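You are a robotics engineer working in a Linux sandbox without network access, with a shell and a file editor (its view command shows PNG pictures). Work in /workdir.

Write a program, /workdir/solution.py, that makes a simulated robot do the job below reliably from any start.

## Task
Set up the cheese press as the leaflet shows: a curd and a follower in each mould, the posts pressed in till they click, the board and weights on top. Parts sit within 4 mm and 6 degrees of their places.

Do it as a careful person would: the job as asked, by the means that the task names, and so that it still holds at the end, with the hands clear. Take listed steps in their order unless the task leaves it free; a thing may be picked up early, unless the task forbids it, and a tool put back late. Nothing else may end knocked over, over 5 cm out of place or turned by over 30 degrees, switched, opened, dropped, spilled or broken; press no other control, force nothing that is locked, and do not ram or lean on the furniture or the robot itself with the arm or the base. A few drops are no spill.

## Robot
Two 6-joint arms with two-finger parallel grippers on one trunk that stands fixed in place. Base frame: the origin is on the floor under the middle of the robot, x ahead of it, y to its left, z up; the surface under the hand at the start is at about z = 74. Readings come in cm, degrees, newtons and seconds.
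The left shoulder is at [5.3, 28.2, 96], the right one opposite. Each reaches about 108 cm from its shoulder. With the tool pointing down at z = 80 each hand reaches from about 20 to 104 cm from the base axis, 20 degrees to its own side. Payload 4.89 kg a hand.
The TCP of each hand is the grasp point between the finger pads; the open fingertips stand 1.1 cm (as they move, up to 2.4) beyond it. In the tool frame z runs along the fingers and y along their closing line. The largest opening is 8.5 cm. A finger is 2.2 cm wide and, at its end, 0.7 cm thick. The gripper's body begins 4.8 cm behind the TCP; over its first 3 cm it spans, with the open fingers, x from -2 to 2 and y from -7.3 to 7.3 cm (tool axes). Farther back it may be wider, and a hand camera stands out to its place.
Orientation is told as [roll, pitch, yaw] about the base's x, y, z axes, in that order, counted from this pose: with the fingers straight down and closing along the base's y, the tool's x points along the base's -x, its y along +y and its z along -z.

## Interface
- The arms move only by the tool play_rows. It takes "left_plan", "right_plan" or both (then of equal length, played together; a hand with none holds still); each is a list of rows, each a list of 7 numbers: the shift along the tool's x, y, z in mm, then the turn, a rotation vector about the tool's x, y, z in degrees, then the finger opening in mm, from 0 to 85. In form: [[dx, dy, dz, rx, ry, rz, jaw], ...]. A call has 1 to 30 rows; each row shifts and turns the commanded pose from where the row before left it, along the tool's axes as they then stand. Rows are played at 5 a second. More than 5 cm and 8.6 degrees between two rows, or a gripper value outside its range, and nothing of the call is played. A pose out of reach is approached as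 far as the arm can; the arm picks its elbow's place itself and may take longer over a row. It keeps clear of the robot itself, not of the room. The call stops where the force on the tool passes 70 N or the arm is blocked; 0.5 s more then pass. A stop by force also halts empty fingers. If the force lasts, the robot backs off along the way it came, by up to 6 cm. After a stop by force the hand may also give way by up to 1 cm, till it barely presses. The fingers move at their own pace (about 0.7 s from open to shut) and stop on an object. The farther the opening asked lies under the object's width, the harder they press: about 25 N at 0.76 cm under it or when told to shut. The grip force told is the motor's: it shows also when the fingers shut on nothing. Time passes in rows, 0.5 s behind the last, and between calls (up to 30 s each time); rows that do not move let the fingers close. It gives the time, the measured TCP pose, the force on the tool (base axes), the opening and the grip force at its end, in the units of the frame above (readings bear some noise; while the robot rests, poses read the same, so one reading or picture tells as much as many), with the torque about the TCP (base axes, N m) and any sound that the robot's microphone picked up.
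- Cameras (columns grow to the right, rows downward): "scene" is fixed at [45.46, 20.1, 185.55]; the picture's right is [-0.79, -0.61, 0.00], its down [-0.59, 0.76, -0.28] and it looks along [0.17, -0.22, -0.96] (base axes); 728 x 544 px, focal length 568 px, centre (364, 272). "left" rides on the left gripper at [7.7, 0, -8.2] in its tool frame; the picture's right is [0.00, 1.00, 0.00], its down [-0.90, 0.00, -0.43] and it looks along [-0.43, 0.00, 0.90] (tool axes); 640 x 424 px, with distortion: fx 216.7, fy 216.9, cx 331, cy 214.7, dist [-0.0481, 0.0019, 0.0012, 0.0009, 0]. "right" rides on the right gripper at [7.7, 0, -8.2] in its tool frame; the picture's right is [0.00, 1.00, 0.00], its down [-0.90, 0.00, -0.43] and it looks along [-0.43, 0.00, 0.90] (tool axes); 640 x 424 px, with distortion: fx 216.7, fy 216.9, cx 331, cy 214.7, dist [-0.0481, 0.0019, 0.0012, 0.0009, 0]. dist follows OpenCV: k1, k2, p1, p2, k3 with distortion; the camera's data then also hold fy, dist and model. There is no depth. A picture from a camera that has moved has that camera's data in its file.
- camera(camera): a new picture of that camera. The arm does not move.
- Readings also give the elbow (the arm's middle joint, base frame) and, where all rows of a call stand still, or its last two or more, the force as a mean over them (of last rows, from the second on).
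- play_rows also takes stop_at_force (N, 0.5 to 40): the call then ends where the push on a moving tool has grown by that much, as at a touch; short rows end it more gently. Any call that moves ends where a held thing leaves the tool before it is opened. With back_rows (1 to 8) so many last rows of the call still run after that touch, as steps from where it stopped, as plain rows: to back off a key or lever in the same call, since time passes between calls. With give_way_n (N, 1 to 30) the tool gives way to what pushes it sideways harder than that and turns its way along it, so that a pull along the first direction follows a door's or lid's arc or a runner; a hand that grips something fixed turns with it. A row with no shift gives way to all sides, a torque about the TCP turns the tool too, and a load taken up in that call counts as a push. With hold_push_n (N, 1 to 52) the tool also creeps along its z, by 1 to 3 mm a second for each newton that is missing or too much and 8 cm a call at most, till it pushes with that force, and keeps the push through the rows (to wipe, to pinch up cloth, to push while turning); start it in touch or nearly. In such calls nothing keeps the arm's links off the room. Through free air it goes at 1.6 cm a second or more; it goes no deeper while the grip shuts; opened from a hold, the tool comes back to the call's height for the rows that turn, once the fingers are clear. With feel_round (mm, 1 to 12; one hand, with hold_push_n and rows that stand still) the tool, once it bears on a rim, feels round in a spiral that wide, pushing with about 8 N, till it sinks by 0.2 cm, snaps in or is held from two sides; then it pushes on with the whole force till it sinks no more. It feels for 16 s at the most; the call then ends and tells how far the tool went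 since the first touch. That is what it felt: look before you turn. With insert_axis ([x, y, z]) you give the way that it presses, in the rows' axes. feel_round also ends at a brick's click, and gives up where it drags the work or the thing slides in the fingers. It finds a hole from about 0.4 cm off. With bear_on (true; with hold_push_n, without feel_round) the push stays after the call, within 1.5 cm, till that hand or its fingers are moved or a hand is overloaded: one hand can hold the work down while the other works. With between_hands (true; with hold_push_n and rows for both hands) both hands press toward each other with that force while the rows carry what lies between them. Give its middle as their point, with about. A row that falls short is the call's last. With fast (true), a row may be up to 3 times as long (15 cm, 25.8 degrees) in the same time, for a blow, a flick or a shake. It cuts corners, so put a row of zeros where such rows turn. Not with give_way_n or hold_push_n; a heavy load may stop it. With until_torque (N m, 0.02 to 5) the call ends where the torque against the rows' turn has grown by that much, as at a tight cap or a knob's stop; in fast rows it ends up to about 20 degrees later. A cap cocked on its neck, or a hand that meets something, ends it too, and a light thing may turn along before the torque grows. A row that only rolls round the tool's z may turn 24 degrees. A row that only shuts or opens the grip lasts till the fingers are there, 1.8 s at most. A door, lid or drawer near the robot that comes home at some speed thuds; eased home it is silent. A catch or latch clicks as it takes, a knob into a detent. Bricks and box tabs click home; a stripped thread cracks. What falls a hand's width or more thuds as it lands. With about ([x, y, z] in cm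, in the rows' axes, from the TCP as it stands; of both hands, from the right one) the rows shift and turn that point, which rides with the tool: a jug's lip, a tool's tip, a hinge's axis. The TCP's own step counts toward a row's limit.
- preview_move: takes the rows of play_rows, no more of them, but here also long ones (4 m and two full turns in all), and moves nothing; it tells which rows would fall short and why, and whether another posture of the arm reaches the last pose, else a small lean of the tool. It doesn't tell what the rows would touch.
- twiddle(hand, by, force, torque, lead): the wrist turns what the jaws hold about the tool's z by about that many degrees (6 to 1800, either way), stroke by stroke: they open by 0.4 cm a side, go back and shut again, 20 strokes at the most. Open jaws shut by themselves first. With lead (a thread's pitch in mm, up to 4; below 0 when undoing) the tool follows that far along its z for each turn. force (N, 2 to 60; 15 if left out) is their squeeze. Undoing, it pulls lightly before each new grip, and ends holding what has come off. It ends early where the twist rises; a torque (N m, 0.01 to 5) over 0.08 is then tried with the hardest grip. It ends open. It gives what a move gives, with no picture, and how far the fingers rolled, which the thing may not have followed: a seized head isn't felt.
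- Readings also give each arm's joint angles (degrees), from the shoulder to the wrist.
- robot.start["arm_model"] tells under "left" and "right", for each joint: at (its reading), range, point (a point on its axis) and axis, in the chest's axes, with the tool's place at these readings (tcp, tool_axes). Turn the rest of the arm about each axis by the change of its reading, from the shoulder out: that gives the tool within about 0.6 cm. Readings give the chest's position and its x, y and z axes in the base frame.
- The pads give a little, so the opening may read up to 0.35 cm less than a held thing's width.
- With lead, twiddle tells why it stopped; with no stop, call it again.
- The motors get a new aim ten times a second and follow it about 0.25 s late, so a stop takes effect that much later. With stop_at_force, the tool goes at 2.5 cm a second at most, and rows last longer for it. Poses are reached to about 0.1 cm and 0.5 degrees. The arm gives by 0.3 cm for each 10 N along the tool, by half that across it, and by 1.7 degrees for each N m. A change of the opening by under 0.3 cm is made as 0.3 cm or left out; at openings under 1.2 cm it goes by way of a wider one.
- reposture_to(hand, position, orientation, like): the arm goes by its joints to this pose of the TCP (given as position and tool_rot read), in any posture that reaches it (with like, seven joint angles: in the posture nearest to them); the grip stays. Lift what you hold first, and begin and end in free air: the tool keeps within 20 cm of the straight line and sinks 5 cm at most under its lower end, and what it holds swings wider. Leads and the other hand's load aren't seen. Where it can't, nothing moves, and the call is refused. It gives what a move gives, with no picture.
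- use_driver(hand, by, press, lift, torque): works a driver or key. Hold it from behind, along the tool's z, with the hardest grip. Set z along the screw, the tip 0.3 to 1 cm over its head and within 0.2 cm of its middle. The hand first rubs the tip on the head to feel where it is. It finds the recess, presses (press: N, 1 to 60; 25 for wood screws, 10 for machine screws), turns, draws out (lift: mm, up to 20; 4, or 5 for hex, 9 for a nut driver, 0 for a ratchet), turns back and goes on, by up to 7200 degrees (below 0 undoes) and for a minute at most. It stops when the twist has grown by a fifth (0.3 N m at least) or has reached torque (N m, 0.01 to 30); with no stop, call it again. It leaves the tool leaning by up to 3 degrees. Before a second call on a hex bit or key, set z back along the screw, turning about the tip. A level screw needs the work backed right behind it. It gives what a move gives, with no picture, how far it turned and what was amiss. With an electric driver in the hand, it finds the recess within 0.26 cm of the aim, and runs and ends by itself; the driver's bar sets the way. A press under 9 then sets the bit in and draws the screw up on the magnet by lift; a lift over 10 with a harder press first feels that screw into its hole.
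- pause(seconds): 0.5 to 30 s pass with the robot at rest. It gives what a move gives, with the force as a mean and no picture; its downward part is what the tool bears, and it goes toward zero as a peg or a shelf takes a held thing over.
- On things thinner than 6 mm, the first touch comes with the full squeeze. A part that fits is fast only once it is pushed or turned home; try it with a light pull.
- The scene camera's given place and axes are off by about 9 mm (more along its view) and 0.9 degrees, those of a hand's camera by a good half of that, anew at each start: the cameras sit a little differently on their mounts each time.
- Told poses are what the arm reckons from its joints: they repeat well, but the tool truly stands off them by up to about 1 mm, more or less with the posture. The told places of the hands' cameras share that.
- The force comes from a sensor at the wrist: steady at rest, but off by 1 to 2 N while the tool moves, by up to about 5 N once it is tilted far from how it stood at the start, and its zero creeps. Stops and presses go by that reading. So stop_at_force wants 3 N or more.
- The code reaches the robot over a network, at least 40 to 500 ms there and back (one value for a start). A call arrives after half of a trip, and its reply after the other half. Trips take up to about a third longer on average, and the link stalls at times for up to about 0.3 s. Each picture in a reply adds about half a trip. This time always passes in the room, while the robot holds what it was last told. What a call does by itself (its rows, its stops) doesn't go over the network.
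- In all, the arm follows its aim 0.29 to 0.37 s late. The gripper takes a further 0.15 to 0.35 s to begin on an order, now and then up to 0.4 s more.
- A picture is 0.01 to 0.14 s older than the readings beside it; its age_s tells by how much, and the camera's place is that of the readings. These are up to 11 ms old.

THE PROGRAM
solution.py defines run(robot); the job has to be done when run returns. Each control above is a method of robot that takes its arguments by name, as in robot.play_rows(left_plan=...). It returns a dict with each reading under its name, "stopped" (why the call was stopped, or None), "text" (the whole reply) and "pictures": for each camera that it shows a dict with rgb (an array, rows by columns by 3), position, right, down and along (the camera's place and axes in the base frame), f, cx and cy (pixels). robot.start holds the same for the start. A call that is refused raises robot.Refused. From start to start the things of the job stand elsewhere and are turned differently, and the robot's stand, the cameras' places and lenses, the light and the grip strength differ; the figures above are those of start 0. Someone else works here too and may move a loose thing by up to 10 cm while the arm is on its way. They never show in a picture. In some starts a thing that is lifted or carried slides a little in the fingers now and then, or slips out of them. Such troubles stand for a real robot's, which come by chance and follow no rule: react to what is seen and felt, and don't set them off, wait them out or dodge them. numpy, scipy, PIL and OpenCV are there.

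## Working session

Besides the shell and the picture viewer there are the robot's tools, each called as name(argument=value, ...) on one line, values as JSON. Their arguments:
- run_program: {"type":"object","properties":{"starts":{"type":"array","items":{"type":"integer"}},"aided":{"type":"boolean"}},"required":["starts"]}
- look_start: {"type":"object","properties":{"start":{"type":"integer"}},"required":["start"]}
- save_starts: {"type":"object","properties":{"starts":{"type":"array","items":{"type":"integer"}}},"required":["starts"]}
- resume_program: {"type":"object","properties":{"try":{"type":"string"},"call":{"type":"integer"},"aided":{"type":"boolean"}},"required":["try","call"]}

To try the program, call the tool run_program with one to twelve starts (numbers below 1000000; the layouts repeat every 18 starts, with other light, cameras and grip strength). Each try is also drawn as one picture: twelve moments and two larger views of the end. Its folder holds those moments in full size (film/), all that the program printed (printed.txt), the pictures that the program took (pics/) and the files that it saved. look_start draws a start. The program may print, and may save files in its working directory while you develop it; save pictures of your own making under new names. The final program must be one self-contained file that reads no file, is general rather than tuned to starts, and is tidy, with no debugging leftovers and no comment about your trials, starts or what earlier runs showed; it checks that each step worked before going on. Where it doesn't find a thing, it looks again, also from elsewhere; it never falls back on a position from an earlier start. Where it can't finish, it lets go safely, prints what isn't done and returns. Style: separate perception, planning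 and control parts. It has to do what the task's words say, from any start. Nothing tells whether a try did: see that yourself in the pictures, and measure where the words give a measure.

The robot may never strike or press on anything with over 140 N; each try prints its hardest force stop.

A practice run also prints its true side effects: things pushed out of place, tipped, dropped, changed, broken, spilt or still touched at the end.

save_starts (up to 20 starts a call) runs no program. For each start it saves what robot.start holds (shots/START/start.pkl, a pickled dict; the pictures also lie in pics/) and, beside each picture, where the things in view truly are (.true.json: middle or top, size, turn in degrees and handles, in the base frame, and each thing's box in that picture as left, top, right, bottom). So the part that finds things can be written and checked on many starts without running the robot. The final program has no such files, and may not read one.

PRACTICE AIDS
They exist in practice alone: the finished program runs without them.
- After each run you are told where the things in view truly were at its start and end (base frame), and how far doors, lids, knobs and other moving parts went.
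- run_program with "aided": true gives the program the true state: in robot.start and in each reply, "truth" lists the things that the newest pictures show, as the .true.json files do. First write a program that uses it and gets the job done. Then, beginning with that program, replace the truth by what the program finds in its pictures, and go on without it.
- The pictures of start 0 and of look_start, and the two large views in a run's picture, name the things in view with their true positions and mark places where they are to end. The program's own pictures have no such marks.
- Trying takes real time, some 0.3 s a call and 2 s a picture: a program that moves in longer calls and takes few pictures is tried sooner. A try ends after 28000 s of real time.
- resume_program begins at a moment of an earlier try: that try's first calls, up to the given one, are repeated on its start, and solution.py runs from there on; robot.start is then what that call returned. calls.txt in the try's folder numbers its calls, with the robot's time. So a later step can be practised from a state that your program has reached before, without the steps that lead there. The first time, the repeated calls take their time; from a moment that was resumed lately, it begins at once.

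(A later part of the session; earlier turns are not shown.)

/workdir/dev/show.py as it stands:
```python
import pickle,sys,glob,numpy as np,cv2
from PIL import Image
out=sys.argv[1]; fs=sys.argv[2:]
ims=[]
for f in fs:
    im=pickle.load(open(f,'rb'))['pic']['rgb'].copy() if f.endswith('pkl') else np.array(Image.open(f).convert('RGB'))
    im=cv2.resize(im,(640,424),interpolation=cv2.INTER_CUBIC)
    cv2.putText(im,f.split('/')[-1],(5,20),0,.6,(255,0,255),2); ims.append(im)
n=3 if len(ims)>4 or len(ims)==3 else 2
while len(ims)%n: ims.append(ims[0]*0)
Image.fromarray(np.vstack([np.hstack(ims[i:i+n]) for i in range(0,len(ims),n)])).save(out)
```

View /workdir/runs/004_start0/film.png

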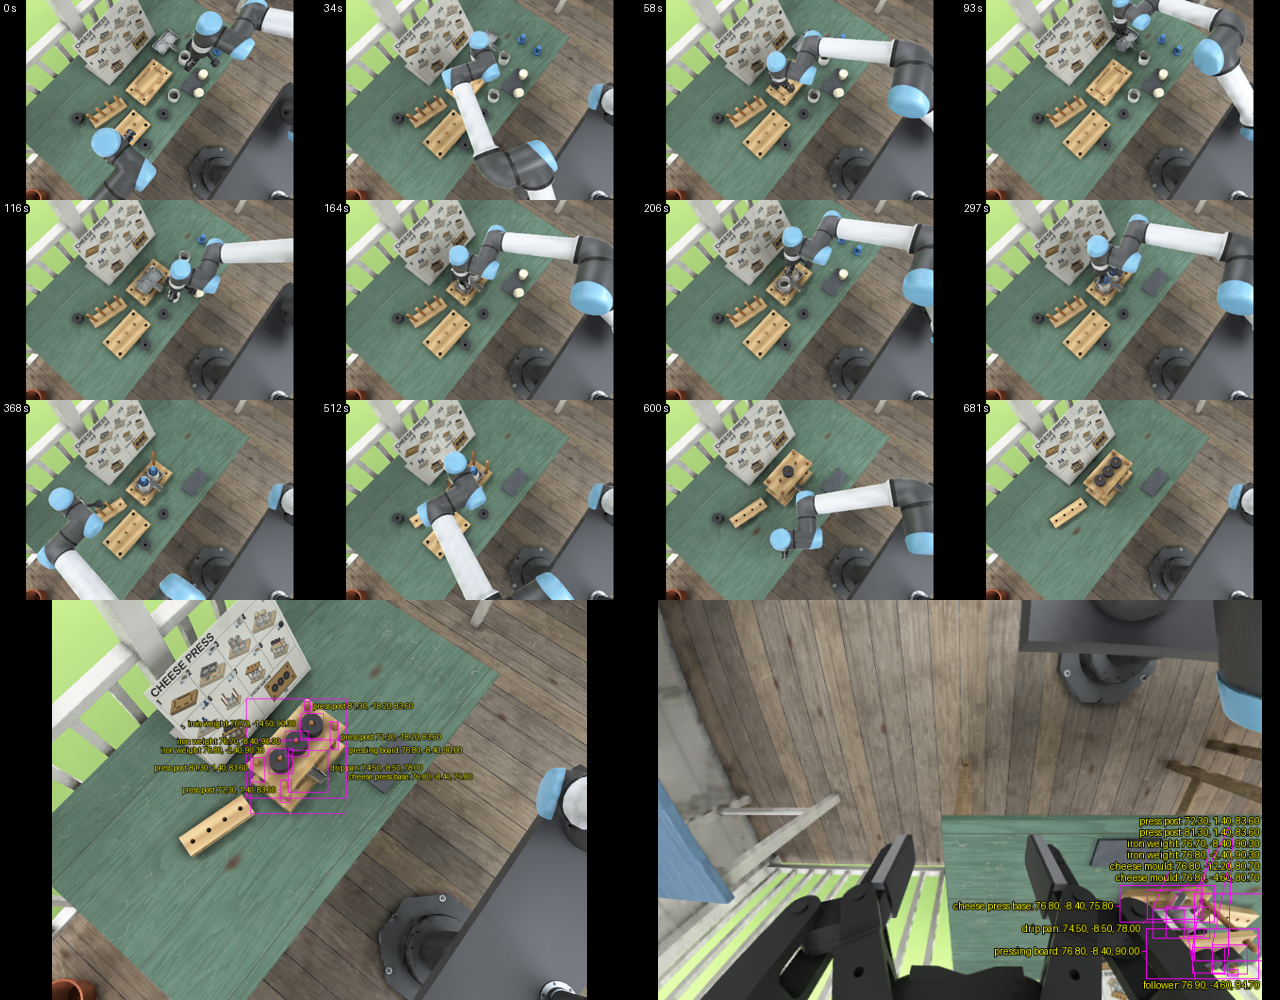

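```bash
cd /workdir; grep -v "^\[[0-9]*\]     " runs/004_start0/log.txt | grep -v "fit < locate" | cut -c1-260 | sed 's/  */ /g' | head -150
```

```text
[3] search < take_stock base: base m0.92 at [75.97 -9.74 75.8 ] h89.0 t0.0 ERR [-0.83 -1.34 0. ] tilt 0 dyaw 179.0 | base m0.24 at [67.33 20.24 75.8 ] h85.1 t0.0 ERR [-9.47 28.64 -0. ] tilt 0 dyaw 175.1
[3] search < take_stock board: board m0.87 at [67.51 19.89 76.4 ] h86.6 t0.0 ERR [-0.29 -1.01 0. ] tilt 0 dyaw -1.4
[3] search < take_stock rack: rack m0.82 at [82.23 17.38 75.3 ] h74.3 t0.0
[3] search < take_stock drip pan: drip pan m0.89 at [ 81.98 -35.74 75. ] h-92.0 t0.0 ERR [-1.32 -1.54 0. ] tilt 0 dyaw -2.0
[3] search < take_stock curd: curd m0.97 at [ 54.6 -31.78 76. ] h0.9 t0.0 ERR [-1.3 -1.28 -0.8 ] tilt 0 | curd m0.64 at [ 50.2 -21.39 76. ] h0.8 t0.0 ERR [-1.3 -0.99 -0.5 ] tilt 15 | curd m0.28 at [ 68.91 -32.2 76. ] h-0.2 t0.0 ERR [13.01 -1.7 -0.8
[3] search < take_stock mould: mould m0.80 at [ 68.83 -33.01 77.3 ] h0.5 t0.0 ERR [-1.37 -1.31 0. ] tilt 0 | mould m0.78 at [ 60.03 -11.13 77.3 ] h0.5 t0.0 ERR [-0.97 -1.03 0. ] tilt 0
[3] search < take_stock follower: follower m0.88 at [ 56.39 -49.79 76.9 ] h1.0 t0.0 ERR [-1.71 -1.09 -0. ] tilt 0 | follower m0.84 at [ 67.92 -50.5 76.9 ] h0.2 t0.0 ERR [-1.68 -1.3 -0. ] tilt 0
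[3] search < take_stock weight: weight m0.93 at [93.38 29.76 75.35] h-0.4 t0.0 ERR [-0.02 -1.54 0.05] tilt 0 | weight m0.93 at [55.97 18.6 75.35] h-0.1 t0.0 ERR [-0.43 -0.9 0.05] tilt 0 | weight m0.92 at [58.47 -0.13 75.35] h0.1 t0.0 ERR [-0.83 -0.93 0.05
[6] search < calibrate base: base m0.47 at [76.84 -9. 75.8 ] h89.9 t0.0 ERR [ 0.04 -0.6 0. ] tilt 0 dyaw 179.9
[18] fit_mount < calibrate [ 0.14 -0.26 0.32] [ 0.37 0.31 -0.13] agree [1. 0.99 1. 1. 0.99] base m0.00 at [76.74 -8.36 75.8 ] h90.1 t0.0 ERR [-0.06 0.04 0. ] tilt 0 dyaw -179.9 | board m0.00 at [67.73 20.94 76.4 ] h87.8 t0.0 ERR [-0.07 0.04 -0. ] 
[22] search < calibrate base: base m0.49 at [76.67 -8.11 75.8 ] h89.9 t0.0 ERR [-0.13 0.29 0. ] tilt 0 dyaw 179.9
[34] fit_mount < calibrate [0.13 0.05 0.43] [ 0.08 -0.52 -0.1 ] agree [0.99 0.8 0.98 1. 0.98] base m0.00 at [76.81 -8.39 75.8 ] h90.2 t0.0 ERR [0.01 0.01 0. ] tilt 0 dyaw -179.8 | board m0.00 at [67.77 20.9 76.4 ] h87.8 t0.0 ERR [-0.03 -0. -0. ] tilt 0
[34] fit_mount < calibrate [-0.84 0.32 0.34] [-0. -0.23 -1.14] agree [0.97] base m0.00 at [76.81 -8.39 75.8 ] h90.2 t0.0 ERR [0.01 0.01 0. ] tilt 0 dyaw -179.8 | board m0.00 at [67.77 20.9 76.4 ] h87.8 t0.0 ERR [-0.03 -0. -0. ] tilt 0 dyaw -0.2
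[34] search < take_stock base: base m0.95 at [76.81 -8.38 75.8 ] h90.1 t0.0 ERR [0.01 0.02 0. ] tilt 0 dyaw -179.9 | base m0.26 at [66.64 17.6 75.8 ] h87.9 t0.0 ERR [-10.16 26. 0. ] tilt 0 dyaw 177.9
[34] search < take_stock board: board m0.88 at [67.77 20.9 76.4 ] h87.8 t0.0 ERR [-0.03 -0. 0. ] tilt 0 dyaw -0.2
[34] search < take_stock rack: rack m0.83 at [82.52 18.7 75.3 ] h75.5 t0.0
[34] search < take_stock drip pan: drip pan m0.90 at [ 83.33 -34.19 75. ] h-90.7 t0.0 ERR [0.03 0.01 0. ] tilt 0 dyaw -0.7
[34] search < take_stock curd: curd m0.97 at [ 56.01 -30.83 76. ] h-0.9 t0.0 ERR [ 0.11 -0.33 -0.8 ] tilt 0 | curd m0.66 at [ 51.41 -20.55 76. ] h1.1 t0.0 ERR [-0.09 -0.15 -0.5 ] tilt 15 | curd m0.29 at [ 70.31 -30.96 76. ] h0.4 t0.0 ERR [14.41 -0.46 -0.
[34] search < take_stock mould: mould m0.78 at [ 61. -10.14 77.3 ] h0.7 t0.0 ERR [-0. -0.04 0. ] tilt 0 | mould m0.77 at [ 70.2 -31.76 77.3 ] h1.1 t0.0 ERR [ 0. -0.06 0. ] tilt 0
[34] search < take_stock follower: follower m0.88 at [ 58.17 -48.75 76.9 ] h0.5 t0.0 ERR [ 0.07 -0.05 -0. ] tilt 0 | follower m0.84 at [ 69.66 -49.23 76.9 ] h0.1 t0.0 ERR [ 0.06 -0.03 -0. ] tilt 0
[34] search < take_stock weight: weight m0.93 at [93.35 31.26 75.35] h0.1 t0.0 ERR [-0.05 -0.04 0.05] tilt 0 | weight m0.92 at [59.22 0.8 75.35] h0.4 t0.0 ERR [-0.08 0. 0.05] tilt 0 | weight m0.92 at [56.34 19.4 75.35] h-0.3 t0.0 ERR [-0.06 -0.1 0.05
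[34] plan_transfer < choose right cost 2.1 lean 0 0 yaw 89 90 grip 0.28
[37] locate < observe drip pan m1.00 at [ 83.29 -34.21 75. ] h-90.1 t0.0 ERR [-0.01 -0.01 -0. ] tilt 0 dyaw -0.1
[37] plan_transfer < pick right cost 1.8 lean 0 0 yaw 90 90 grip 0.28
[41] locate < observe drip pan m0.85 at [ 83.28 -34.23 75. ] h-90.1 t0.0 ERR [-0.02 -0.03 -0. ] tilt 0 dyaw -0.1
[46] locate_held < aim drip pan m0.86 at [74.53 -8.39 80.49] h-89.9 t1.0 ERR [ 0.03 0.01 -0.01] tilt 1 dyaw 0.1 shift [-0.11 -0.09 0.07] rot [ 0.92 -0.23 0.16]
[46] fit < aim base m1.00 at [76.81 -8.38 75.8 ] h-89.9 t0.0 ERR [0.01 0.02 0. ] tilt 0 dyaw 0.1
[46] fit < aim base m1.00 at [76.81 -8.38 75.8 ] h-89.9 t0.0 ERR [0.01 0.02 0. ] tilt 0 dyaw 0.1
[49] locate_held < aim drip pan m0.89 at [74.49 -8.53 79.09] h-90.0 t0.2 ERR [-0.01 -0.03 -0.01] tilt 1 dyaw 0.0 shift [-0. -0. 0.01] rot [ 0.12 -0.04 0.1 ]
[49] fit < aim base m1.00 at [76.79 -8.39 75.8 ] h-89.9 t0.0 ERR [-0.01 0.01 0. ] tilt 0 dyaw 0.1
[49] fit < aim base m1.00 at [76.79 -8.39 75.8 ] h-89.9 t0.0 ERR [-0.01 0.01 0. ] tilt 0 dyaw 0.1
[56] fit < put drip pan m0.90 at [74.48 -8.48 78. ] h-89.7 t0.0 ERR [-0.02 0.02 0. ] tilt 0 dyaw 0.3
[56] plan_transfer < choose right cost 0.3 lean 0 0 yaw 16 15 grip 6.0
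[56] plan_transfer < choose right cost 0.4 lean 0 0 yaw 16 15 grip 6.0
[59] locate < observe mould m1.00 at [ 61.01 -10.12 77.3 ] h1.4 t0.0 ERR [ 0.01 -0.02 0. ] tilt 0
[59] plan_transfer < pick right cost 0.0 lean 0 0 yaw 16 15 grip 6.0
[63] locate < observe mould m0.94 at [ 61.04 -10.13 77.3 ] h2.4 t0.0 ERR [ 0.04 -0.03 0. ] tilt 0
[68] locate_held < aim mould m0.87 at [ 76.77 -12.35 84.74] h0.9 t0.2 ERR [-0.03 -0.05 -0.06] tilt 0 shift [-0.05 -0.08 -0.01] rot [-0.03 -0.37 -0. ]
[68] fit < aim base m1.00 at [76.76 -8.37 75.8 ] h-89.8 t0.0 ERR [-0.04 0.03 0. ] tilt 0 dyaw 0.2
[68] fit < aim drip pan m0.96 at [74.47 -8.5 78. ] h-89.8 t0.0 ERR [-0.03 -0. 0. ] tilt 0 dyaw 0.2
[71] locate_held < aim mould m0.89 at [ 76.77 -12.33 82.8 ] h0.9 t0.1 ERR [ 0.07 -0.03 -0. ] tilt 0 shift [ 0.01 -0.01 -0.01] rot [ 0.04 0.01 -0. ]
[71] fit < aim base m1.00 at [76.81 -8.36 75.8 ] h-89.9 t0.0 ERR [0.01 0.04 0. ] tilt 0 dyaw 0.1
[71] fit < aim drip pan m0.98 at [74.5 -8.5 78. ] h-89.8 t0.0 ERR [-0. 0. -0.] tilt 0 dyaw 0.2
[76] fit < put mould m1.00 at [ 76.8 -12.32 80.7 ] h-89.0 t0.0 ERR [ 0.1 -0.02 0. ] tilt 0
[76] plan_transfer < choose right cost 0.5 lean 0 0 yaw 16 60 grip 6.0
[79] locate < observe mould m1.00 at [ 70.19 -31.76 77.3 ] h1.0 t0.0 ERR [-0.01 -0.06 0. ] tilt 0
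[79] plan_transfer < pick right cost 0.5 lean 0 0 yaw 16 60 grip 6.0
[83] locate < observe mould m0.96 at [ 70.21 -31.75 77.3 ] h1.2 t0.0 ERR [ 0.01 -0.05 0. ] tilt 0
[88] locate_held < aim mould m0.94 at [76.77 -4.75 89.87] h45.2 t0.4 ERR [ 0.07 -0.05 -0.03] tilt 0 shift [-0.06 -0.07 -0.01] rot [ 0.05 -0.34 -0. ]
[88] fit < aim base m1.00 at [76.8 -8.38 75.8 ] h-89.8 t0.0 ERR [0. 0.02 0. ] tilt 0 dyaw 0.2
[88] fit < aim drip pan m0.95 at [74.49 -8.49 78. ] h-89.9 t0.0 ERR [-0.01 0.01 -0. ] tilt 0 dyaw 0.1
[91] locate_held < aim mould m0.92 at [76.79 -4.74 82.83] h45.2 t0.3 ERR [-0.01 -0.04 0.03] tilt 0 shift [-0. 0.01 -0.01] rot [-0.08 -0.06 -0. ]
[91] fit < aim base m1.00 at [76.8 -8.37 75.8 ] h-89.8 t0.0 ERR [-0. 0.03 0. ] tilt 0 dyaw 0.2
[91] fit < aim drip pan m0.95 at [74.49 -8.48 78. ] h-89.9 t0.0 ERR [-0.01 0.02 -0. ] tilt 0 dyaw 0.1
[99] fit < put mould m0.91 at [76.77 -4.64 80.7 ] h-89.5 t0.0 ERR [ 0.07 -0.04 -0. ] tilt 0
[99] plan_transfer < choose right cost 0.3 lean 0 0 yaw 14 15 grip 4.9
[99] plan_transfer < choose right cost 0.2 lean 0 0 yaw 16 15 grip 4.9
[102] locate < observe curd m1.00 at [ 51.52 -20.38 76.58] h-2.6 t14.3 ERR [0.02 0.02 0.08] tilt 15
[102] plan_transfer < pick right cost 0.2 lean 14 0 yaw -0 15 grip 4.9
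[106] locate < observe curd m0.97 at [ 51.51 -20.4 76.58] h-2.0 t14.3 ERR [0.01 0. 0.08] tilt 15
[111] locate_held < aim curd m0.73 at [ 76.6 -12.4 88.28] h12.8 t0.8 ERR [-0.1 -0. 0.08] tilt 1 shift [0.15 0.01 0.22] rot [-0. 1.12 -0. ]
[111] fit < aim base m1.00 at [76.77 -8.37 75.8 ] h-89.8 t0.0 ERR [-0.03 0.03 0. ] tilt 0 dyaw 0.2
[111] fit < aim mould m0.98 at [ 76.72 -12.34 80.7 ] h-88.8 t0.0 ERR [ 0.02 -0.04 -0. ] tilt 0
[114] locate_held < aim curd m0.74 at [ 76.69 -12.35 86.46] h12.7 t0.2 ERR [-0.01 -0.05 0.16] tilt 1 shift [-0. 0.01 -0. ] rot [-0.03 -0.02 -0. ]
[114] fit < aim base m1.00 at [76.78 -8.39 75.8 ] h-89.8 t0.0 ERR [-0.02 0.01 0. ] tilt 0 dyaw 0.2
[114] fit < aim mould m1.00 at [ 76.74 -12.36 80.7 ] h-88.2 t0.0 ERR [ 0.04 -0.06 -0. ] tilt 0
[120] fit < put curd m0.00 at [ 76.74 -12.36 79.8 ] h-88.2 t0.0 ERR [-0.06 -0.26 -0. ] tilt 0
[120] plan_transfer < choose right cost 0.1 lean 0 0 yaw 14 15 grip 4.9
[123] locate < observe curd m1.00 at [ 55.88 -30.54 76.99] h-3.0 t2.5 ERR [-0.02 -0.04 0.19] tilt 0
[123] plan_transfer < pick right cost 0.1 lean 2 0 yaw 4 15 grip 4.9
[126] locate < observe curd m1.00 at [ 55.89 -30.56 76.99] h-3.6 t2.5 ERR [-0.01 -0.06 0.19] tilt 0
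[126] plan_transfer < pick right cost 0.1 lean 2 0 yaw 4 15 grip 4.9
[130] locate < observe curd m0.99 at [ 55.85 -30.56 76.99] h-1.9 t2.5 ERR [-0.05 -0.06 0.19] tilt 0
[135] locate_held < aim curd m0.65 at [76.72 -4.6 88.36] h9.3 t0.2 ERR [-0.08 -0. 0.16] tilt 2 shift [-0.01 -0.03 0. ] rot [ 0.06 -0.04 0. ]
[135] fit < aim base m1.00 at [76.81 -8.36 75.8 ] h-89.8 t0.0 ERR [ 0.01 0.04 -0. ] tilt 0 dyaw 0.2
[135] fit < aim mould m0.97 at [76.74 -4.65 80.7 ] h-87.8 t0.0 ERR [ 0.04 -0.05 -0. ] tilt 0
[138] locate_held < aim curd m0.57 at [76.7 -4.7 86.46] h9.3 t0.3 ERR [-0.1 0. 0.16] tilt 3 shift [0. 0.01 0. ] rot [-0. -0.04 -0. ]
[138] fit < aim base m1.00 at [76.82 -8.36 75.8 ] h-89.8 t0.0 ERR [ 0.02 0.04 -0. ] tilt 0 dyaw 0.2
[138] fit < aim mould m0.87 at [76.73 -4.65 80.7 ] h-86.0 t0.0 ERR [ 0.03 -0.05 -0. ] tilt 0
[145] fit < put curd m0.00 at [76.73 -4.65 79.8 ] h-86.0 t0.0 ERR [-0.07 -0.15 -0. ] tilt 0
[145] plan_transfer < choose right cost 0.2 lean 0 0 yaw 16 17 grip 2.6
[145] plan_transfer < choose right cost 0.2 lean 0 0 yaw 15 17 grip 2.6
[148] locate < observe follower m0.75 at [ 69.63 -49.19 76.9 ] h-3.2 t0.0 ERR [0.03 0.01 0. ] tilt 0
[148] plan_transfer < pick right cost 0.2 lean 0 0 yaw 12 17 grip 2.6
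[152] locate < observe follower m0.89 at [ 69.48 -49.25 77.01] h-4.0 t3.5 ERR [-0.12 -0.05 0.11] tilt 0
[157] locate_held < aim follower m0.96 at [ 76.8 -12.44 89.56] h0.8 t0.6 ERR [-0.1 -0.04 0.16] tilt 3 shift [-0.03 -0.07 0. ] rot [ 0.08 -0.44 0. ]
[157] fit < aim base m1.00 at [76.78 -8.4 75.8 ] h-89.8 t0.0 ERR [-0.02 -0. -0. ] tilt 0 dyaw 0.2
[157] fit < aim mould m0.94 at [ 76.81 -12.22 80.7 ] h-87.9 t0.0 ERR [ 0.01 -0.02 -0. ] tilt 0
[160] locate_held < aim follower m0.93 at [ 76.75 -12.21 87.38] h0.8 t0.2 ERR [-0.15 -0.01 0.08] tilt 4 shift [ 0. -0.01 0. ] rot [ 0.06 -0.17 0. ]
[160] fit < aim base m1.00 at [76.78 -8.37 75.8 ] h-89.8 t0.0 ERR [-0.02 0.03 -0. ] tilt 0 dyaw 0.2
[160] fit < aim mould m0.94 at [ 76.8 -12.19 80.7 ] h-87.9 t0.0 ERR [ 0. 0.01 -0. ] tilt 0
[165] fit < put follower m0.90 at [ 76.8 -12.17 84.7 ] h-87.7 t0.0 ERR [-0. -0.07 -0. ] tilt 0
[165] plan_transfer < choose right cost 0.2 lean 0 0 yaw 16 19 grip 2.6
[168] locate < observe follower m0.73 at [ 58.16 -48.71 76.9 ] h-2.2 t0.0 ERR [ 0.06 -0.01 0. ] tilt 0
[168] plan_transfer < pick right cost 0.2 lean 0 0 yaw 13 19 grip 2.6
[172] locate < observe follower m0.91 at [ 58.03 -48.75 76.97] h-0.5 t3.2 ERR [-0.07 -0.05 0.07] tilt 0
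[177] locate_held < aim follower m0.96 at [76.71 -4.85 89.49] h5.4 t0.4 ERR [-0.09 -0.05 0.09] tilt 3 shift [-0.02 -0.07 0. ] rot [ 0.04 -0.36 0. ]
[177] fit < aim base m1.00 at [76.78 -8.38 75.8 ] h-89.8 t0.0 ERR [-0.02 0.02 -0. ] tilt 0 dyaw 0.2
[177] fit < aim mould m0.95 at [76.84 -4.63 80.7 ] h-85.1 t0.0 ERR [-0.06 -0.03 -0. ] tilt 0
[180] locate_held < aim follower m0.90 at [76.78 -4.68 87.45] h5.4 t0.2 ERR [-0.12 -0.08 0.05] tilt 4 shift [0. 0.02 0. ] rot [-0.03 -0.08 0. ]
[180] fit < aim base m1.00 at [76.79 -8.39 75.8 ] h-89.8 t0.0 ERR [-0.01 0.01 -0. ] tilt 0 dyaw 0.2
[180] fit < aim mould m0.83 at [76.85 -4.64 80.7 ] h-83.8 t0.0 ERR [-0.05 -0.04 -0. ] tilt 0
[185] fit < put follower m0.97 at [76.87 -4.6 84.7 ] h-85.5 t0.0 ERR [-0.03 -0. -0. ] tilt 0
[185] plan_transfer < choose right cost 1.4 lean 10 10 yaw 30 15 grip 1.6
[185] plan_transfer < choose right cost 3.0 lean 20 20 yaw 45 15 grip 1.6
[185] plan_transfer < choose left cost 3.5 lean 20 20 yaw -15 -30 grip 1.6
[185] plan_transfer < choose left cost 2.9 lean 20 20 yaw -60 -45 grip 1.6
[188] locate < observe rack m0.94 at [82.63 18.73 75.3 ] h75.5 t0.0
[188] locate < observe post m0.98 at [80.73 11.49 83.15] h73.4 t0.0 ERR [ 0.03 -0.01 0.05] tilt 0
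[188] plan_transfer < pick right cost 1.5 lean 10 10 yaw 28 15 grip 1.6
[192] locate < observe rack m1.00 at [82.57 18.71 75.3 ] h75.6 t0.0
[192] locate < observe post m0.90 at [80.7 11.45 83.15] h74.6 t0.0 ERR [ 0. -0.05 0.05] tilt 0
[197] locate_held < aim post m0.85 at [ 81.23 -18.21 89.59] h61.2 t0.3 ERR [ 0.03 -0.01 -0.01] tilt 0 shift [-0.07 0.02 0. ] rot [-0.27 -0.09 0. ]
[197] fit < aim base m1.00 at [76.79 -8.42 75.8 ] h-89.8 t0.0 ERR [-0.01 -0.02 0. ] tilt 0 dyaw 0.2
[197] fit < aim base m1.00 at [76.79 -8.42 75.8 ] h-89.8 t0.0 ERR [-0.01 -0.02 0. ] tilt 0 dyaw 0.2
[200] locate_held < aim post m0.87 at [ 81.26 -18.17 85.52] h61.2 t0.4 ERR [0.06 0.03 0.02] tilt 0 shift [ 0. -0.02 -0. ] rot [ 0.05 0. -0. ]
[200] fit < aim base m0.98 at [76.8 -8.38 75.8 ] h-89.8 t0.0 ERR [-0. 0.02 0. ] tilt 0 dyaw 0.2
[200] fit < aim base m0.98 at [76.8 -8.38 75.8 ] h-89.8 t0.0 ERR [-0. 0.02 0. ] tilt 0 dyaw 0.2
[208] fit < put post m0.99 at [ 81.38 -18.11 83.55] h-88.7 t0.0 ERR [ 0.08 -0.01 -0.15] tilt 0
[214] plan_transfer < choose left cost 0.8 lean 0 0 yaw 61 -15 grip 1.6
[214] plan_transfer < choose left cost 0.8 lean 0 0 yaw 61 -15 grip 1.6
[214] plan_transfer < choose left cost 0.8 lean 0 0 yaw 61 -15 grip 1.6
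[218] locate < observe rack m1.00 at [82.58 18.74 75.3 ] h75.4 t0.0
[218] locate < observe post m0.99 at [84.49 25.99 83.15] h74.9 t0.0 ERR [-0.01 -0.01 0.05] tilt 0
[218] plan_transfer < pick left cost 0.6 lean 0 0 yaw 60 -15 grip 1.6
[222] locate < observe rack m1.00 at [82.55 18.73 75.3 ] h75.4 t0.0
[222] locate < observe post m1.00 at [84.46 25.98 83.15] h73.9 t0.0 ERR [-0.04 -0.02 0.05] tilt 0
[227] locate_held < aim post m1.00 at [81.17 1.37 89.59] h-0.9 t0.4 ERR [-0.03 -0.03 -0.01] tilt 0 shift [ 0.02 -0.04 -0. ] rot [-0.04 0.11 0. ]
[227] fit < aim base m1.00 at [76.75 -8.38 75.8 ] h-89.9 t0.0 ERR [-0.05 0.02 -0. ] tilt 0 dyaw 0.1
[227] fit < aim base m1.00 at [76.75 -8.38 75.8 ] h-89.9 t0.0 ERR [-0.05 0.02 -0. ] tilt 0 dyaw 0.1
[230] locate_held < aim post m0.97 at [81.25 1.33 85.56] h-0.9 t0.1 ERR [-0.05 -0.07 -0.04] tilt 0 shift [ 0.03 -0.01 -0. ] rot [0.03 0.15 0. ]
[230] fit < aim base m1.00 at [76.75 -8.42 75.8 ] h-89.9 t0.0 ERR [-0.05 -0.02 -0. ] tilt 0 dyaw 0.1
[230] fit < aim base m1.00 at [76.75 -8.42 75.8 ] h-89.9 t0.0 ERR [-0.05 -0.02 -0. ] tilt 0 dyaw 0.1
[238] fit < put post m0.99 at [81.29 1.37 83.55] h-91.1 t0.0 ERR [-0.01 -0.03 -0.15] tilt 0
[244] plan_transfer < choose left cost 1.4 lean 10 10 yaw 30 -30 grip 1.6
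[244] plan_transfer < choose left cost 1.2 lean 10 10 yaw -45 -45 grip 1.6
[247] locate < observe rack m1.00 at [82.52 18.72 75.3 ] h75.4 t0.0
[247] locate < observe post m0.98 at [83.16 21.12 83.15] h75.7 t0.0 ERR [-0.04 0.02 0.05] tilt 0
[247] plan_transfer < pick left cost 1.1 lean 10 10 yaw -44 -45 grip 1.6
[251] locate < observe rack m1.00 at [82.55 18.72 75.3 ] h75.4 t0.0
[251] locate < observe post m0.97 at [83.21 21.11 83.15] h76.2 t0.0 ERR [0.01 0.01 0.05] tilt 0
[256] locate_held < aim post m0.84 at [ 72.5 -18.31 89.46] h75.7 t0.1 ERR [ 0. -0.01 -0.04] tilt 0 shift [0.02 0.01 0. ] rot [ 0.06 -0.04 -0. ]
[256] fit < aim base m0.99 at [76.73 -8.37 75.8 ] h-90.0 t0.0 ERR [-0.07 0.03 -0. ] tilt 0 dyaw 0.0
[256] fit < aim base m1.00 at [76.73 -8.37 75.8 ] h-90.0 t0.0 ERR [-0.07 0.03 -0. ] tilt 0 dyaw 0.0
[259] locate_held < aim post m0.81 at [ 72.18 -18.24 85.55] h75.7 t0.3 ERR [-0.02 -0.04 -0.05] tilt 0 shift [ 0.02 -0.01 0. ] rot [ 0.08 -0.01 -0. ]
[259] fit < aim base m0.98 at [76.72 -8.37 75.8 ] h-89.9 t0.0 ERR [-0.08 0.03 -0. ] tilt 0 dyaw 0.1
[259] fit < aim base m0.98 at [76.72 -8.37 75.8 ] h-89.9 t0.0 ERR [-0.08 0.03 -0. ] tilt 0 dyaw 0.1
[267] fit < put post m0.98 at [ 72.29 -18.24 83.55] h-87.7 t0.0 ERR [-0.01 -0.04 -0.15] tilt 0
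[274] plan_transfer < choose left cost 0.1 lean 0 0 yaw -15 -15 grip 1.6
[278] locate < observe rack m1.00 at [82.57 18.71 75.3 ] h75.4 t0.0
```

```bash
cd /workdir; sed 's/  */ /g' runs/004_start7/log.txt | awk -F'[][]' '$2>=34' | grep -v "search\|fit < locate" | cut -c1-240 | head -20; echo; sed 's/  */ /g' runs/004_start0/log.txt | awk -F'[][]' '($2>=186 && $2<=214) || ($2>=306 && $2<=345)' | grep -v "search\|fit < locate\|choose" | cut -c1-200; grep -h "heard" runs/004_start0/log.txt | sed 's/  */ /g' | cut -c1-200
```

```text
[34] fit_mount < calibrate [ 0.27 -0.23 0.19] [-0.27 -0.37 0.12] agree [0.51 0.36 0.66 0.08 0.22] base m0.00 at [65.05 -0.51 75.8 ] h173.8 t0.0 ERR [ 0.65 -0.41 -0. ] tilt 0 dyaw -0.2 | board m0.00 at [63.67 21.67 76.4 ] h93.9 t0.0 ERR [ 0.
[34] fit_mount < calibrate [-1.59 -1.45 -1.05] [-0.06 -0.2 -0.68] agree [0.98] base m0.00 at [65.05 -0.5 75.8 ] h173.8 t0.0 ERR [ 0.65 -0.4 -0. ] tilt 0 dyaw -0.2 | board m0.00 at [63.67 21.67 76.4 ] h93.9 t0.0 ERR [ 0.17 -0.33 0. ] tilt 0 
[34] plan_transfer < choose right cost 1.3 lean 0 0 yaw 105 -6 grip 0.28
[35] r pick/travel/follow 2 t 82.0 [71.26, 2.1, 81.73] [0.3, 10.2, 24.2] F [-0.2, 0.2, 0.1] w 8.52 0.0 
[36] r pick/travel/follow 14 t 85.7 [79.51, -26.55, 82.53] [0.0, 0.1, 104.6] F [-0.3, 0.7, 0.1] w 1.64 0.1 
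[37] locate < observe drip pan m0.99 at [ 73.01 -27.93 75.67] h-75.6 t1.2 ERR [ 0.51 -0.13 0.67] tilt 0 dyaw 0.4
[37] plan_transfer < pick right cost 1.1 lean 1 0 yaw 104 -6 grip 0.28
[38] r pick/travel/follow 2 t 87.5 [79.51, -26.54, 82.54] [0.0, 0.1, 104.6] F [0.0, 0.4, 0.1] w 1.64 0.2 
[39] r pick/travel/follow 2 t 88.8 [79.17, -26.36, 81.79] [-1.0, 0.4, 104.6] F [0.0, 0.3, 0.8] w 1.64 0.1 
[40] r build/pick/feel_to 8 t 91.3 [79.13, -26.37, 78.03] [-1.5, 0.0, 104.6] F [-0.3, 0.0, 0.4] w 1.64 0.0 
[41] locate < observe drip pan m0.88 at [ 72.92 -27.94 75.67] h-75.9 t1.2 ERR [ 0.42 -0.14 0.67] tilt 0 dyaw 0.1
[42] r settle_at/move_to/follow 2 t 93.0 [79.02, -26.36, 78.05] [-0.9, 0.4, 104.0] F [-0.2, 0.5, 0.3] w 1.64 0.2 
[43] r build/pick/open_to 2 t 94.7 [79.01, -26.37, 78.04] [-0.9, 0.4, 104.0] F [-0.3, 0.5, 0.5] w 0.28 24.4 
[44] r pick/move_to/follow 7 t 97.0 [79.07, -26.38, 79.99] [-1.0, 0.4, 104.0] F [-0.8, 0.3, -1.4] w 0.32 24.8 
[45] r put/travel/follow 19 t 99.5 [73.74, -18.26, 86.51] [-0.7, -0.5, 63.3] F [-0.6, -0.1, 0.5] w 0.0 23.5 STOP stopped in row 8 (right hand): the held thing left the tool; the commanded pose is now the measured one
[45] PRINT line 1345, in put
 hand.follow(path[:legs], pace=3.0 if hand.load else 4.5)

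[186] r pick/travel/follow 2 t 310.9 [76.75, -4.58, 92.42] [-0.1, 0.5, 20.6] F [0.3, 0.2, -0.1] w 3.85 0.1 
[187] r pick/travel/follow 7 t 313.1 [80.43, 11.31, 96.13] [-0.1, -9.9, 30.6] F [0.1, -0.5, 0.4] w 3.43 0.1 
[188] locate < observe rack m0.94 at [82.63 18.73 75.3 ] h75.5 t0.0
[188] locate < observe post m0.98 at [80.73 11.49 83.15] h73.4 t0.0 ERR [ 0.03 -0.01 0.05] tilt 0
[188] plan_transfer < pick right cost 1.5 lean 10 10 yaw 28 15 grip 1.6
[189] r pick/travel/follow 2 t 314.8 [80.42, 11.32, 96.14] [-0.1, -9.9, 30.6] F [0.0, -0.7, 0.4] w 3.43 0.0 
[190] r pick/travel/follow 2 t 316.0 [80.53, 11.33, 96.2] [0.0, -10.3, 28.3] F [0.1, -0.1, 0.4] w 3.43 0.1 
[191] r build/pick/feel_to 12 t 319.2 [80.57, 11.41, 90.51] [0.0, -9.8, 28.3] F [0.3, 0.1, 0.2] w 3.43 0.0 
[192] locate < observe rack m1.00 at [82.57 18.71 75.3 ] h75.6 t0.0
[192] locate < observe post m0.90 at [80.7 11.45 83.15] h74.6 t0.0 ERR [ 0. -0.05 0.05] tilt 0
[193] r settle_at/move_to/follow 2 t 320.7 [80.53, 11.36, 90.48] [0.0, -10.3, 30.0] F [0.5, -0.5, 0.1] w 3.43 0.1 
[194] r build/pick/open_to 2 t 322.3 [80.52, 11.36, 90.48] [0.0, -10.3, 30.0] F [0.6, -0.3, 0.2] w 1.61 24.2 
[195] r pick/move_to/follow 7 t 324.5 [80.52, 11.34, 92.45] [0.0, -10.3, 29.9] F [-0.1, -0.2, -0.6] w 1.61 24.9 
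[196] r put/travel/follow 20 t 329.4 [80.99, -18.26, 96.92] [0.1, -10.2, 16.6] F [0.1, 0.1, 0.3] w 1.61 24.5 
[197] locate_held < aim post m0.85 at [ 81.23 -18.21 89.59] h61.2 t0.3 ERR [ 0.03 -0.01 -0.01] tilt 0 shift [-0.07 0.02 0. ] rot [-0.27 -0.09 0. ]
[197] fit < aim base m1.00 at [76.79 -8.42 75.8 ] h-89.8 t0.0 ERR [-0.01 -0.02 0. ] tilt 0 dyaw 0.2
[197] fit < aim base m1.00 at [76.79 -8.42 75.8 ] h-89.8 t0.0 ERR [-0.01 -0.02 0. ] tilt 0 dyaw 0.2
[198] r put/move_to/follow 2 t 330.9 [81.09, -18.21, 96.91] [-0.4, -10.4, 16.7] F [0.4, -0.2, 0.1] w 1.61 24.8 
[199] r put/move_to/follow 6 t 332.9 [81.07, -18.19, 92.86] [-0.2, -9.8, 16.7] F [0.3, 0.0, 0.3] w 1.61 25.1 
[200] locate_held < aim post m0.87 at [ 81.26 -18.17 85.52] h61.2 t0.4 ERR [0.06 0.03 0.02] tilt 0 shift [ 0. -0.02 -0. ] rot [ 0.05 0. -0. ]
[200] fit < aim base m0.98 at [76.8 -8.38 75.8 ] h-89.8 t0.0 ERR [-0. 0.02 0. ] tilt 0 dyaw 0.2
[200] fit < aim base m0.98 at [76.8 -8.38 75.8 ] h-89.8 t0.0 ERR [-0. 0.02 0. ] tilt 0 dyaw 0.2
[201] r settle_at/move_to/follow 2 t 334.4 [81.08, -18.19, 92.89] [0.0, -10.4, 16.6] F [0.2, -0.1, 0.3] w 1.61 24.5 
[202] r settle_at/move_to/follow 2 t 335.6 [81.06, -18.18, 92.86] [-0.7, -10.0, 16.7] F [0.5, 0.0, 0.0] w 1.61 24.7 
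[203] r settle_at/move_to/follow 2 t 336.8 [81.07, -18.19, 92.87] [0.0, -10.3, 16.6] F [0.1, 0.0, 0.0] w 1.61 24.4 
[204] r settle_at/move_to/follow 2 t 338.0 [81.07, -18.19, 92.86] [0.0, -10.3, 16.6] F [0.1, -0.2, 0.0] w 1.61 25.0 
[205] r put/sink_to/feel_to 8 t 340.4 [81.07, -18.16, 91.0] [0.0, -10.4, 16.6] F [0.7, 0.2, 1.2] w 1.61 25.1 STOP stopped in row 8 (right hand): the force on the tool changed by as much as was asked; 
[206] r build/put/open_to 2 t 342.0 [81.07, -18.17, 91.0] [0.0, -10.4, 16.6] F [0.3, -0.1, 0.5] w 2.96 0.1 
[207] r put/travel/follow 5 t 343.9 [81.08, -18.17, 96.6] [0.0, -10.3, 16.6] F [0.7, 0.0, -0.2] w 2.96 0.1 
[208] fit < put post m0.99 at [ 81.38 -18.11 83.55] h-88.7 t0.0 ERR [ 0.08 -0.01 -0.15] tilt 0
[209] r press_home/travel/follow 2 t 345.7 [81.08, -18.17, 96.6] [0.0, -10.4, 16.6] F [0.4, 0.5, -0.2] w 2.96 0.1 
[210] r press_home/travel/follow 8 t 348.1 [81.34, -18.2, 94.65] [-0.2, 0.0, 15.1] F [0.0, 0.3, 0.1] w 0.0 20.5 
[211] r settle_at/move_to/follow 2 t 349.3 [81.33, -18.2, 94.64] [-0.2, 0.0, 15.1] F [0.2, 0.5, 0.2] w 0.0 19.8 
[212] r build/press_home/feel_to 4 t 350.8 [81.33, -18.14, 94.12] [0.2, 0.2, 15.1] F [0.1, 0.1, 1.1] w 0.0 20.5 STOP stopped in row 4 (right hand): the force on the tool changed by as much as was aske
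[213] r build/press_home/press 16 t 354.8 [81.32, -18.13, 94.09] [0.2, 0.2, 15.1] F [0.1, 0.1, -0.1] w 0.0 20.1 heard: snap
[214] r rise/move_to/follow 5 t 356.6 [81.31, -18.15, 97.04] [0.2, 0.2, 15.1] F [0.1, 0.2, -0.2] w 0.0 19.7 
[306] r pick/travel/follow 2 t 531.6 [67.72, 20.91, 83.64] [-0.2, 0.0, 12.7] F [0.1, 0.1, -0.3] w 3.2 0.0 
[307] r pick/travel/follow 2 t 532.9 [67.85, 20.88, 83.64] [-0.2, 0.0, 12.6] F [0.2, -0.1, -0.3] w 3.2 0.1 
[308] r build/pick/feel_to 12 t 536.0 [67.85, 21.02, 78.12] [0.4, -0.1, 12.6] F [0.7, -0.2, 0.0] w 3.2 0.2 
[309] locate < observe board m0.77 at [67.81 20.99 76.4 ] h87.8 t0.0 ERR [ 0.01 0.09 -0. ] tilt 0 dyaw -0.2
[310] r settle_at/move_to/follow 2 t 537.5 [67.84, 21.02, 78.13] [0.0, 0.1, 13.0] F [0.1, -0.2, 0.1] w 3.2 0.1 
[311] r build/pick/open_to 2 t 539.3 [67.85, 21.02, 78.13] [0.0, 0.0, 13.0] F [0.4, -0.3, 0.0] w 1.27 24.8 
[312] r pick/move_to/follow 7 t 541.5 [67.83, 21.0, 80.12] [0.0, 0.1, 13.0] F [0.2, 0.0, -3.5] w 1.27 24.8 
[313] r put/travel/follow 21 t 546.5 [76.74, -8.32, 98.26] [-0.1, -0.2, 15.2] F [0.6, 0.5, -3.2] w 1.27 25.3 
[314] locate_held < aim board m0.74 at [76.65 -8.36 96.5 ] h90.2 t0.3 ERR [-0.05 0.04 -0. ] tilt 0 dyaw 0.2 shift [ 0.02 0.01 -0. ] rot [ 0.02 -0.15 -0.19]
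[314] fit < aim base m1.00 at [76.76 -8.38 75.8 ] h-89.8 t0.0 ERR [-0.04 0.02 -0. ] tilt 0 dyaw 0.2
[314] fit < aim base m1.00 at [76.76 -8.38 75.8 ] h-89.8 t0.0 ERR [-0.04 0.02 -0. ] tilt 0 dyaw 0.2
[315] r put/move_to/follow 2 t 548.0 [76.81, -8.4, 98.22] [0.2, 0.4, 15.2] F [0.2, 0.6, -3.2] w 1.27 24.1 
[316] r put/move_to/follow 4 t 549.6 [76.85, -8.29, 96.22] [-0.3, 0.1, 15.2] F [0.5, -0.1, -3.0] w 1.27 24.8 
[317] locate_held < aim board m0.72 at [76.74 -8.36 94.5 ] h90.2 t0.2 ERR [-0.06 -0.06 -0. ] tilt 0 dyaw 0.2 shift [ 0.01 -0.01 0. ] rot [-0.06 -0.04 -0.04]
[317] fit < aim base m1.00 at [76.77 -8.38 75.8 ] h-89.8 t0.0 ERR [-0.03 0.02 -0. ] tilt 0 dyaw 0.2
[317] fit < aim base m1.00 at [76.77 -8.38 75.8 ] h-89.8 t0.0 ERR [-0.03 0.02 -0. ] tilt 0 dyaw 0.2
[318] r settle_at/move_to/follow 2 t 551.1 [76.86, -8.3, 96.24] [0.2, 0.4, 15.2] F [0.6, 0.0, -2.9] w 1.27 25.4 
[319] r settle_at/move_to/follow 2 t 552.3 [76.75, -8.35, 96.26] [-0.1, -0.3, 15.2] F [0.4, 0.3, -2.9] w 1.27 24.2 
[320] r settle_at/move_to/follow 2 t 553.5 [76.93, -8.37, 96.21] [0.2, 0.4, 15.2] F [0.4, 0.2, -2.6] w 1.27 25.2 
[321] r settle_at/move_to/follow 2 t 554.7 [76.88, -8.28, 96.24] [-0.3, 0.2, 15.2] F [0.6, 0.0, -3.0] w 1.27 25.1 
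[322] r put/sink_to/feel_to 17 t 558.9 [76.86, -8.33, 91.65] [-0.2, 0.2, 15.2] F [0.6, 0.4, 1.1] w 1.27 24.4 
[323] r build/put/open_to 2 t 561.3 [76.88, -8.35, 91.7] [-0.2, 0.2, 15.2] F [0.5, 0.0, 0.3] w 2.65 0.1 
[324] r put/travel/follow 5 t 563.2 [76.83, -8.36, 97.08] [-0.2, 0.2, 15.2] F [0.5, 0.4, -0.4] w 2.65 0.0 
[325] fit < put board m0.92 at [76.82 -8.41 90. ] h-89.7 t0.0 ERR [ 0.02 -0.01 -0. ] tilt 0 dyaw 0.3
[326] r pick/travel/follow 2 t 565.0 [76.83, -8.36, 97.07] [-0.2, 0.2, 15.2] F [0.3, 0.4, -0.7] w 2.65 0.1 
[327] r pick/travel/follow 10 t 567.9 [59.27, 0.91, 80.69] [-0.1, -0.1, 30.1] F [0.8, 0.4, 0.4] w 7.57 0.1 
[328] locate < observe weight m0.86 at [59.29 0.8 75.35] h-0.4 t0.0 ERR [-0.01 0. 0.05] tilt 0
[328] plan_transfer < pick right cost 0.1 lean 0 0 yaw 30 30 grip 5.5
[329] r pick/travel/follow 2 t 569.5 [59.27, 0.9, 80.68] [-0.1, -0.1, 30.1] F [1.0, 0.1, 0.2] w 7.57 0.0 
[330] r pick/travel/follow 2 t 570.7 [59.26, 0.75, 80.69] [-0.1, -0.1, 29.6] F [0.5, 0.6, 0.0] w 7.57 0.1 
[331] r build/pick/feel_to 9 t 573.4 [59.29, 0.8, 76.34] [-0.1, -0.1, 29.6] F [0.6, 0.1, 0.1] w 7.57 0.1 
[332] locate < observe weight m0.90 at [59.26 0.82 75.35] h0.6 t0.0 ERR [-0.04 0.02 0.05] tilt 0
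[333] r settle_at/move_to/follow 2 t 574.8 [59.3, 0.81, 76.39] [0.3, 0.4, 30.7] F [0.6, 0.5, -0.1] w 7.57 0.1 
[334] r build/pick/open_to 2 t 577.2 [59.29, 0.82, 76.4] [0.3, 0.4, 30.7] F [0.3, 1.3, -0.3] w 5.43 25.0 
[335] r pick/move_to/follow 7 t 579.4 [59.32, 0.84, 78.35] [0.3, 0.4, 30.7] F [0.7, 0.3, -5.1] w 5.43 25.2 
[336] r put/travel/follow 14 t 583.1 [76.77, -8.4, 97.36] [0.4, 0.4, 31.2] F [0.2, 0.4, -4.6] w 5.43 25.2 
[337] locate_held < aim weight m0.92 at [76.77 -8.44 96.3 ] h1.0 t0.1 ERR [-0.03 -0.04 -0. ] tilt 0 shift [-0.07 -0.06 0. ] rot [0.06 0.16 0. ]
[337] fit < aim base m1.00 at [76.77 -8.38 75.8 ] h-89.8 t0.0 ERR [-0.03 0.02 -0. ] tilt 0 dyaw 0.2
[337] fit < aim board m0.92 at [76.79 -8.41 90. ] h-89.8 t0.0 ERR [-0.01 -0.01 -0. ] tilt 0 dyaw 0.2
[338] r put/move_to/follow 2 t 584.6 [76.76, -8.38, 97.37] [0.4, 0.4, 31.2] F [0.0, 0.5, -4.7] w 5.43 25.0 
[339] r put/move_to/follow 5 t 586.4 [76.7, -8.37, 95.32] [0.0, -0.1, 31.2] F [0.6, 0.0, -4.3] w 5.43 25.0 
[340] locate_held < aim weight m0.91 at [76.74 -8.41 94.24] h1.0 t0.6 ERR [ 0.04 -0.01 -0.06] tilt 1 shift [-0. -0.01 0. ] rot [0.11 0.07 0. ]
[340] fit < aim base m1.00 at [76.8 -8.39 75.8 ] h-89.8 t0.0 ERR [-0. 0.01 -0. ] tilt 0 dyaw 0.2
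[340] fit < aim board m0.94 at [76.82 -8.4 90. ] h-89.7 t0.0 ERR [ 0.02 -0. -0. ] tilt 0 dyaw 0.3
[341] r settle_at/move_to/follow 2 t 587.9 [76.72, -8.39, 95.27] [0.5, 0.0, 31.2] F [0.7, 0.1, -4.1] w 5.43 24.0 
[342] r put/sink_to/feel_to 14 t 591.9 [76.69, -8.41, 91.39] [0.4, 0.0, 31.2] F [0.7, 0.1, -2.0] w 5.43 24.6 STOP stopped in row 14 (right hand): the force on the tool changed by as much as was asked;
[343] r build/put/open_to 2 t 593.5 [76.69, -8.41, 91.39] [0.4, 0.0, 31.2] F [0.6, 0.2, 0.1] w 6.53 0.1 
[344] r put/travel/follow 5 t 595.4 [76.71, -8.38, 96.67] [0.4, 0.0, 31.2] F [0.4, 0.4, -0.3] w 6.53 0.0 
[345] fit < put weight m0.97 at [76.69 -8.4 90.35] h-87.3 t0.0 ERR [-0.01 0. 0.05] tilt 0
[213] r build/press_home/press 16 t 354.8 [81.32, -18.13, 94.09] [0.2, 0.2, 15.1] F [0.1, 0.1, -0.1] w 0.0 20.1 heard: snap
[243] l build/press_home/press 16 t 409.3 [81.26, 1.37, 94.05] [0.0, 0.1, -14.9] F [-1.1, 1.2, 0.3] w 0.0 20.7 heard: snap
[273] r build/press_home/press 16 t 466.5 [72.31, -18.18, 94.0] [0.1, 0.1, 0.1] F [0.5, 0.5, 0.7] w 0.0 20.7 heard: snap
[300] l build/press_home/press 16 t 515.9 [72.17, 1.45, 94.08] [0.1, 0.2, -14.9] F [-0.4, 0.6, 0.1] w 0.0 20.5 heard: snap
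```

```bash
cd /workdir; ls runs/004_start7/pics/*.png | tail -7; python dev/show.py pics/b.png $(ls runs/004_start7/pics/*.png | tail -5) runs/004_start7/pics/004_scene.png
```

```text
runs/004_start7/pics/042_right.png
runs/004_start7/pics/046_right.png
runs/004_start7/pics/050_right.png
runs/004_start7/pics/055_right.png
runs/004_start7/pics/061_scene.png
runs/004_start7/pics/062_left.png
runs/004_start7/pics/063_right.png
```

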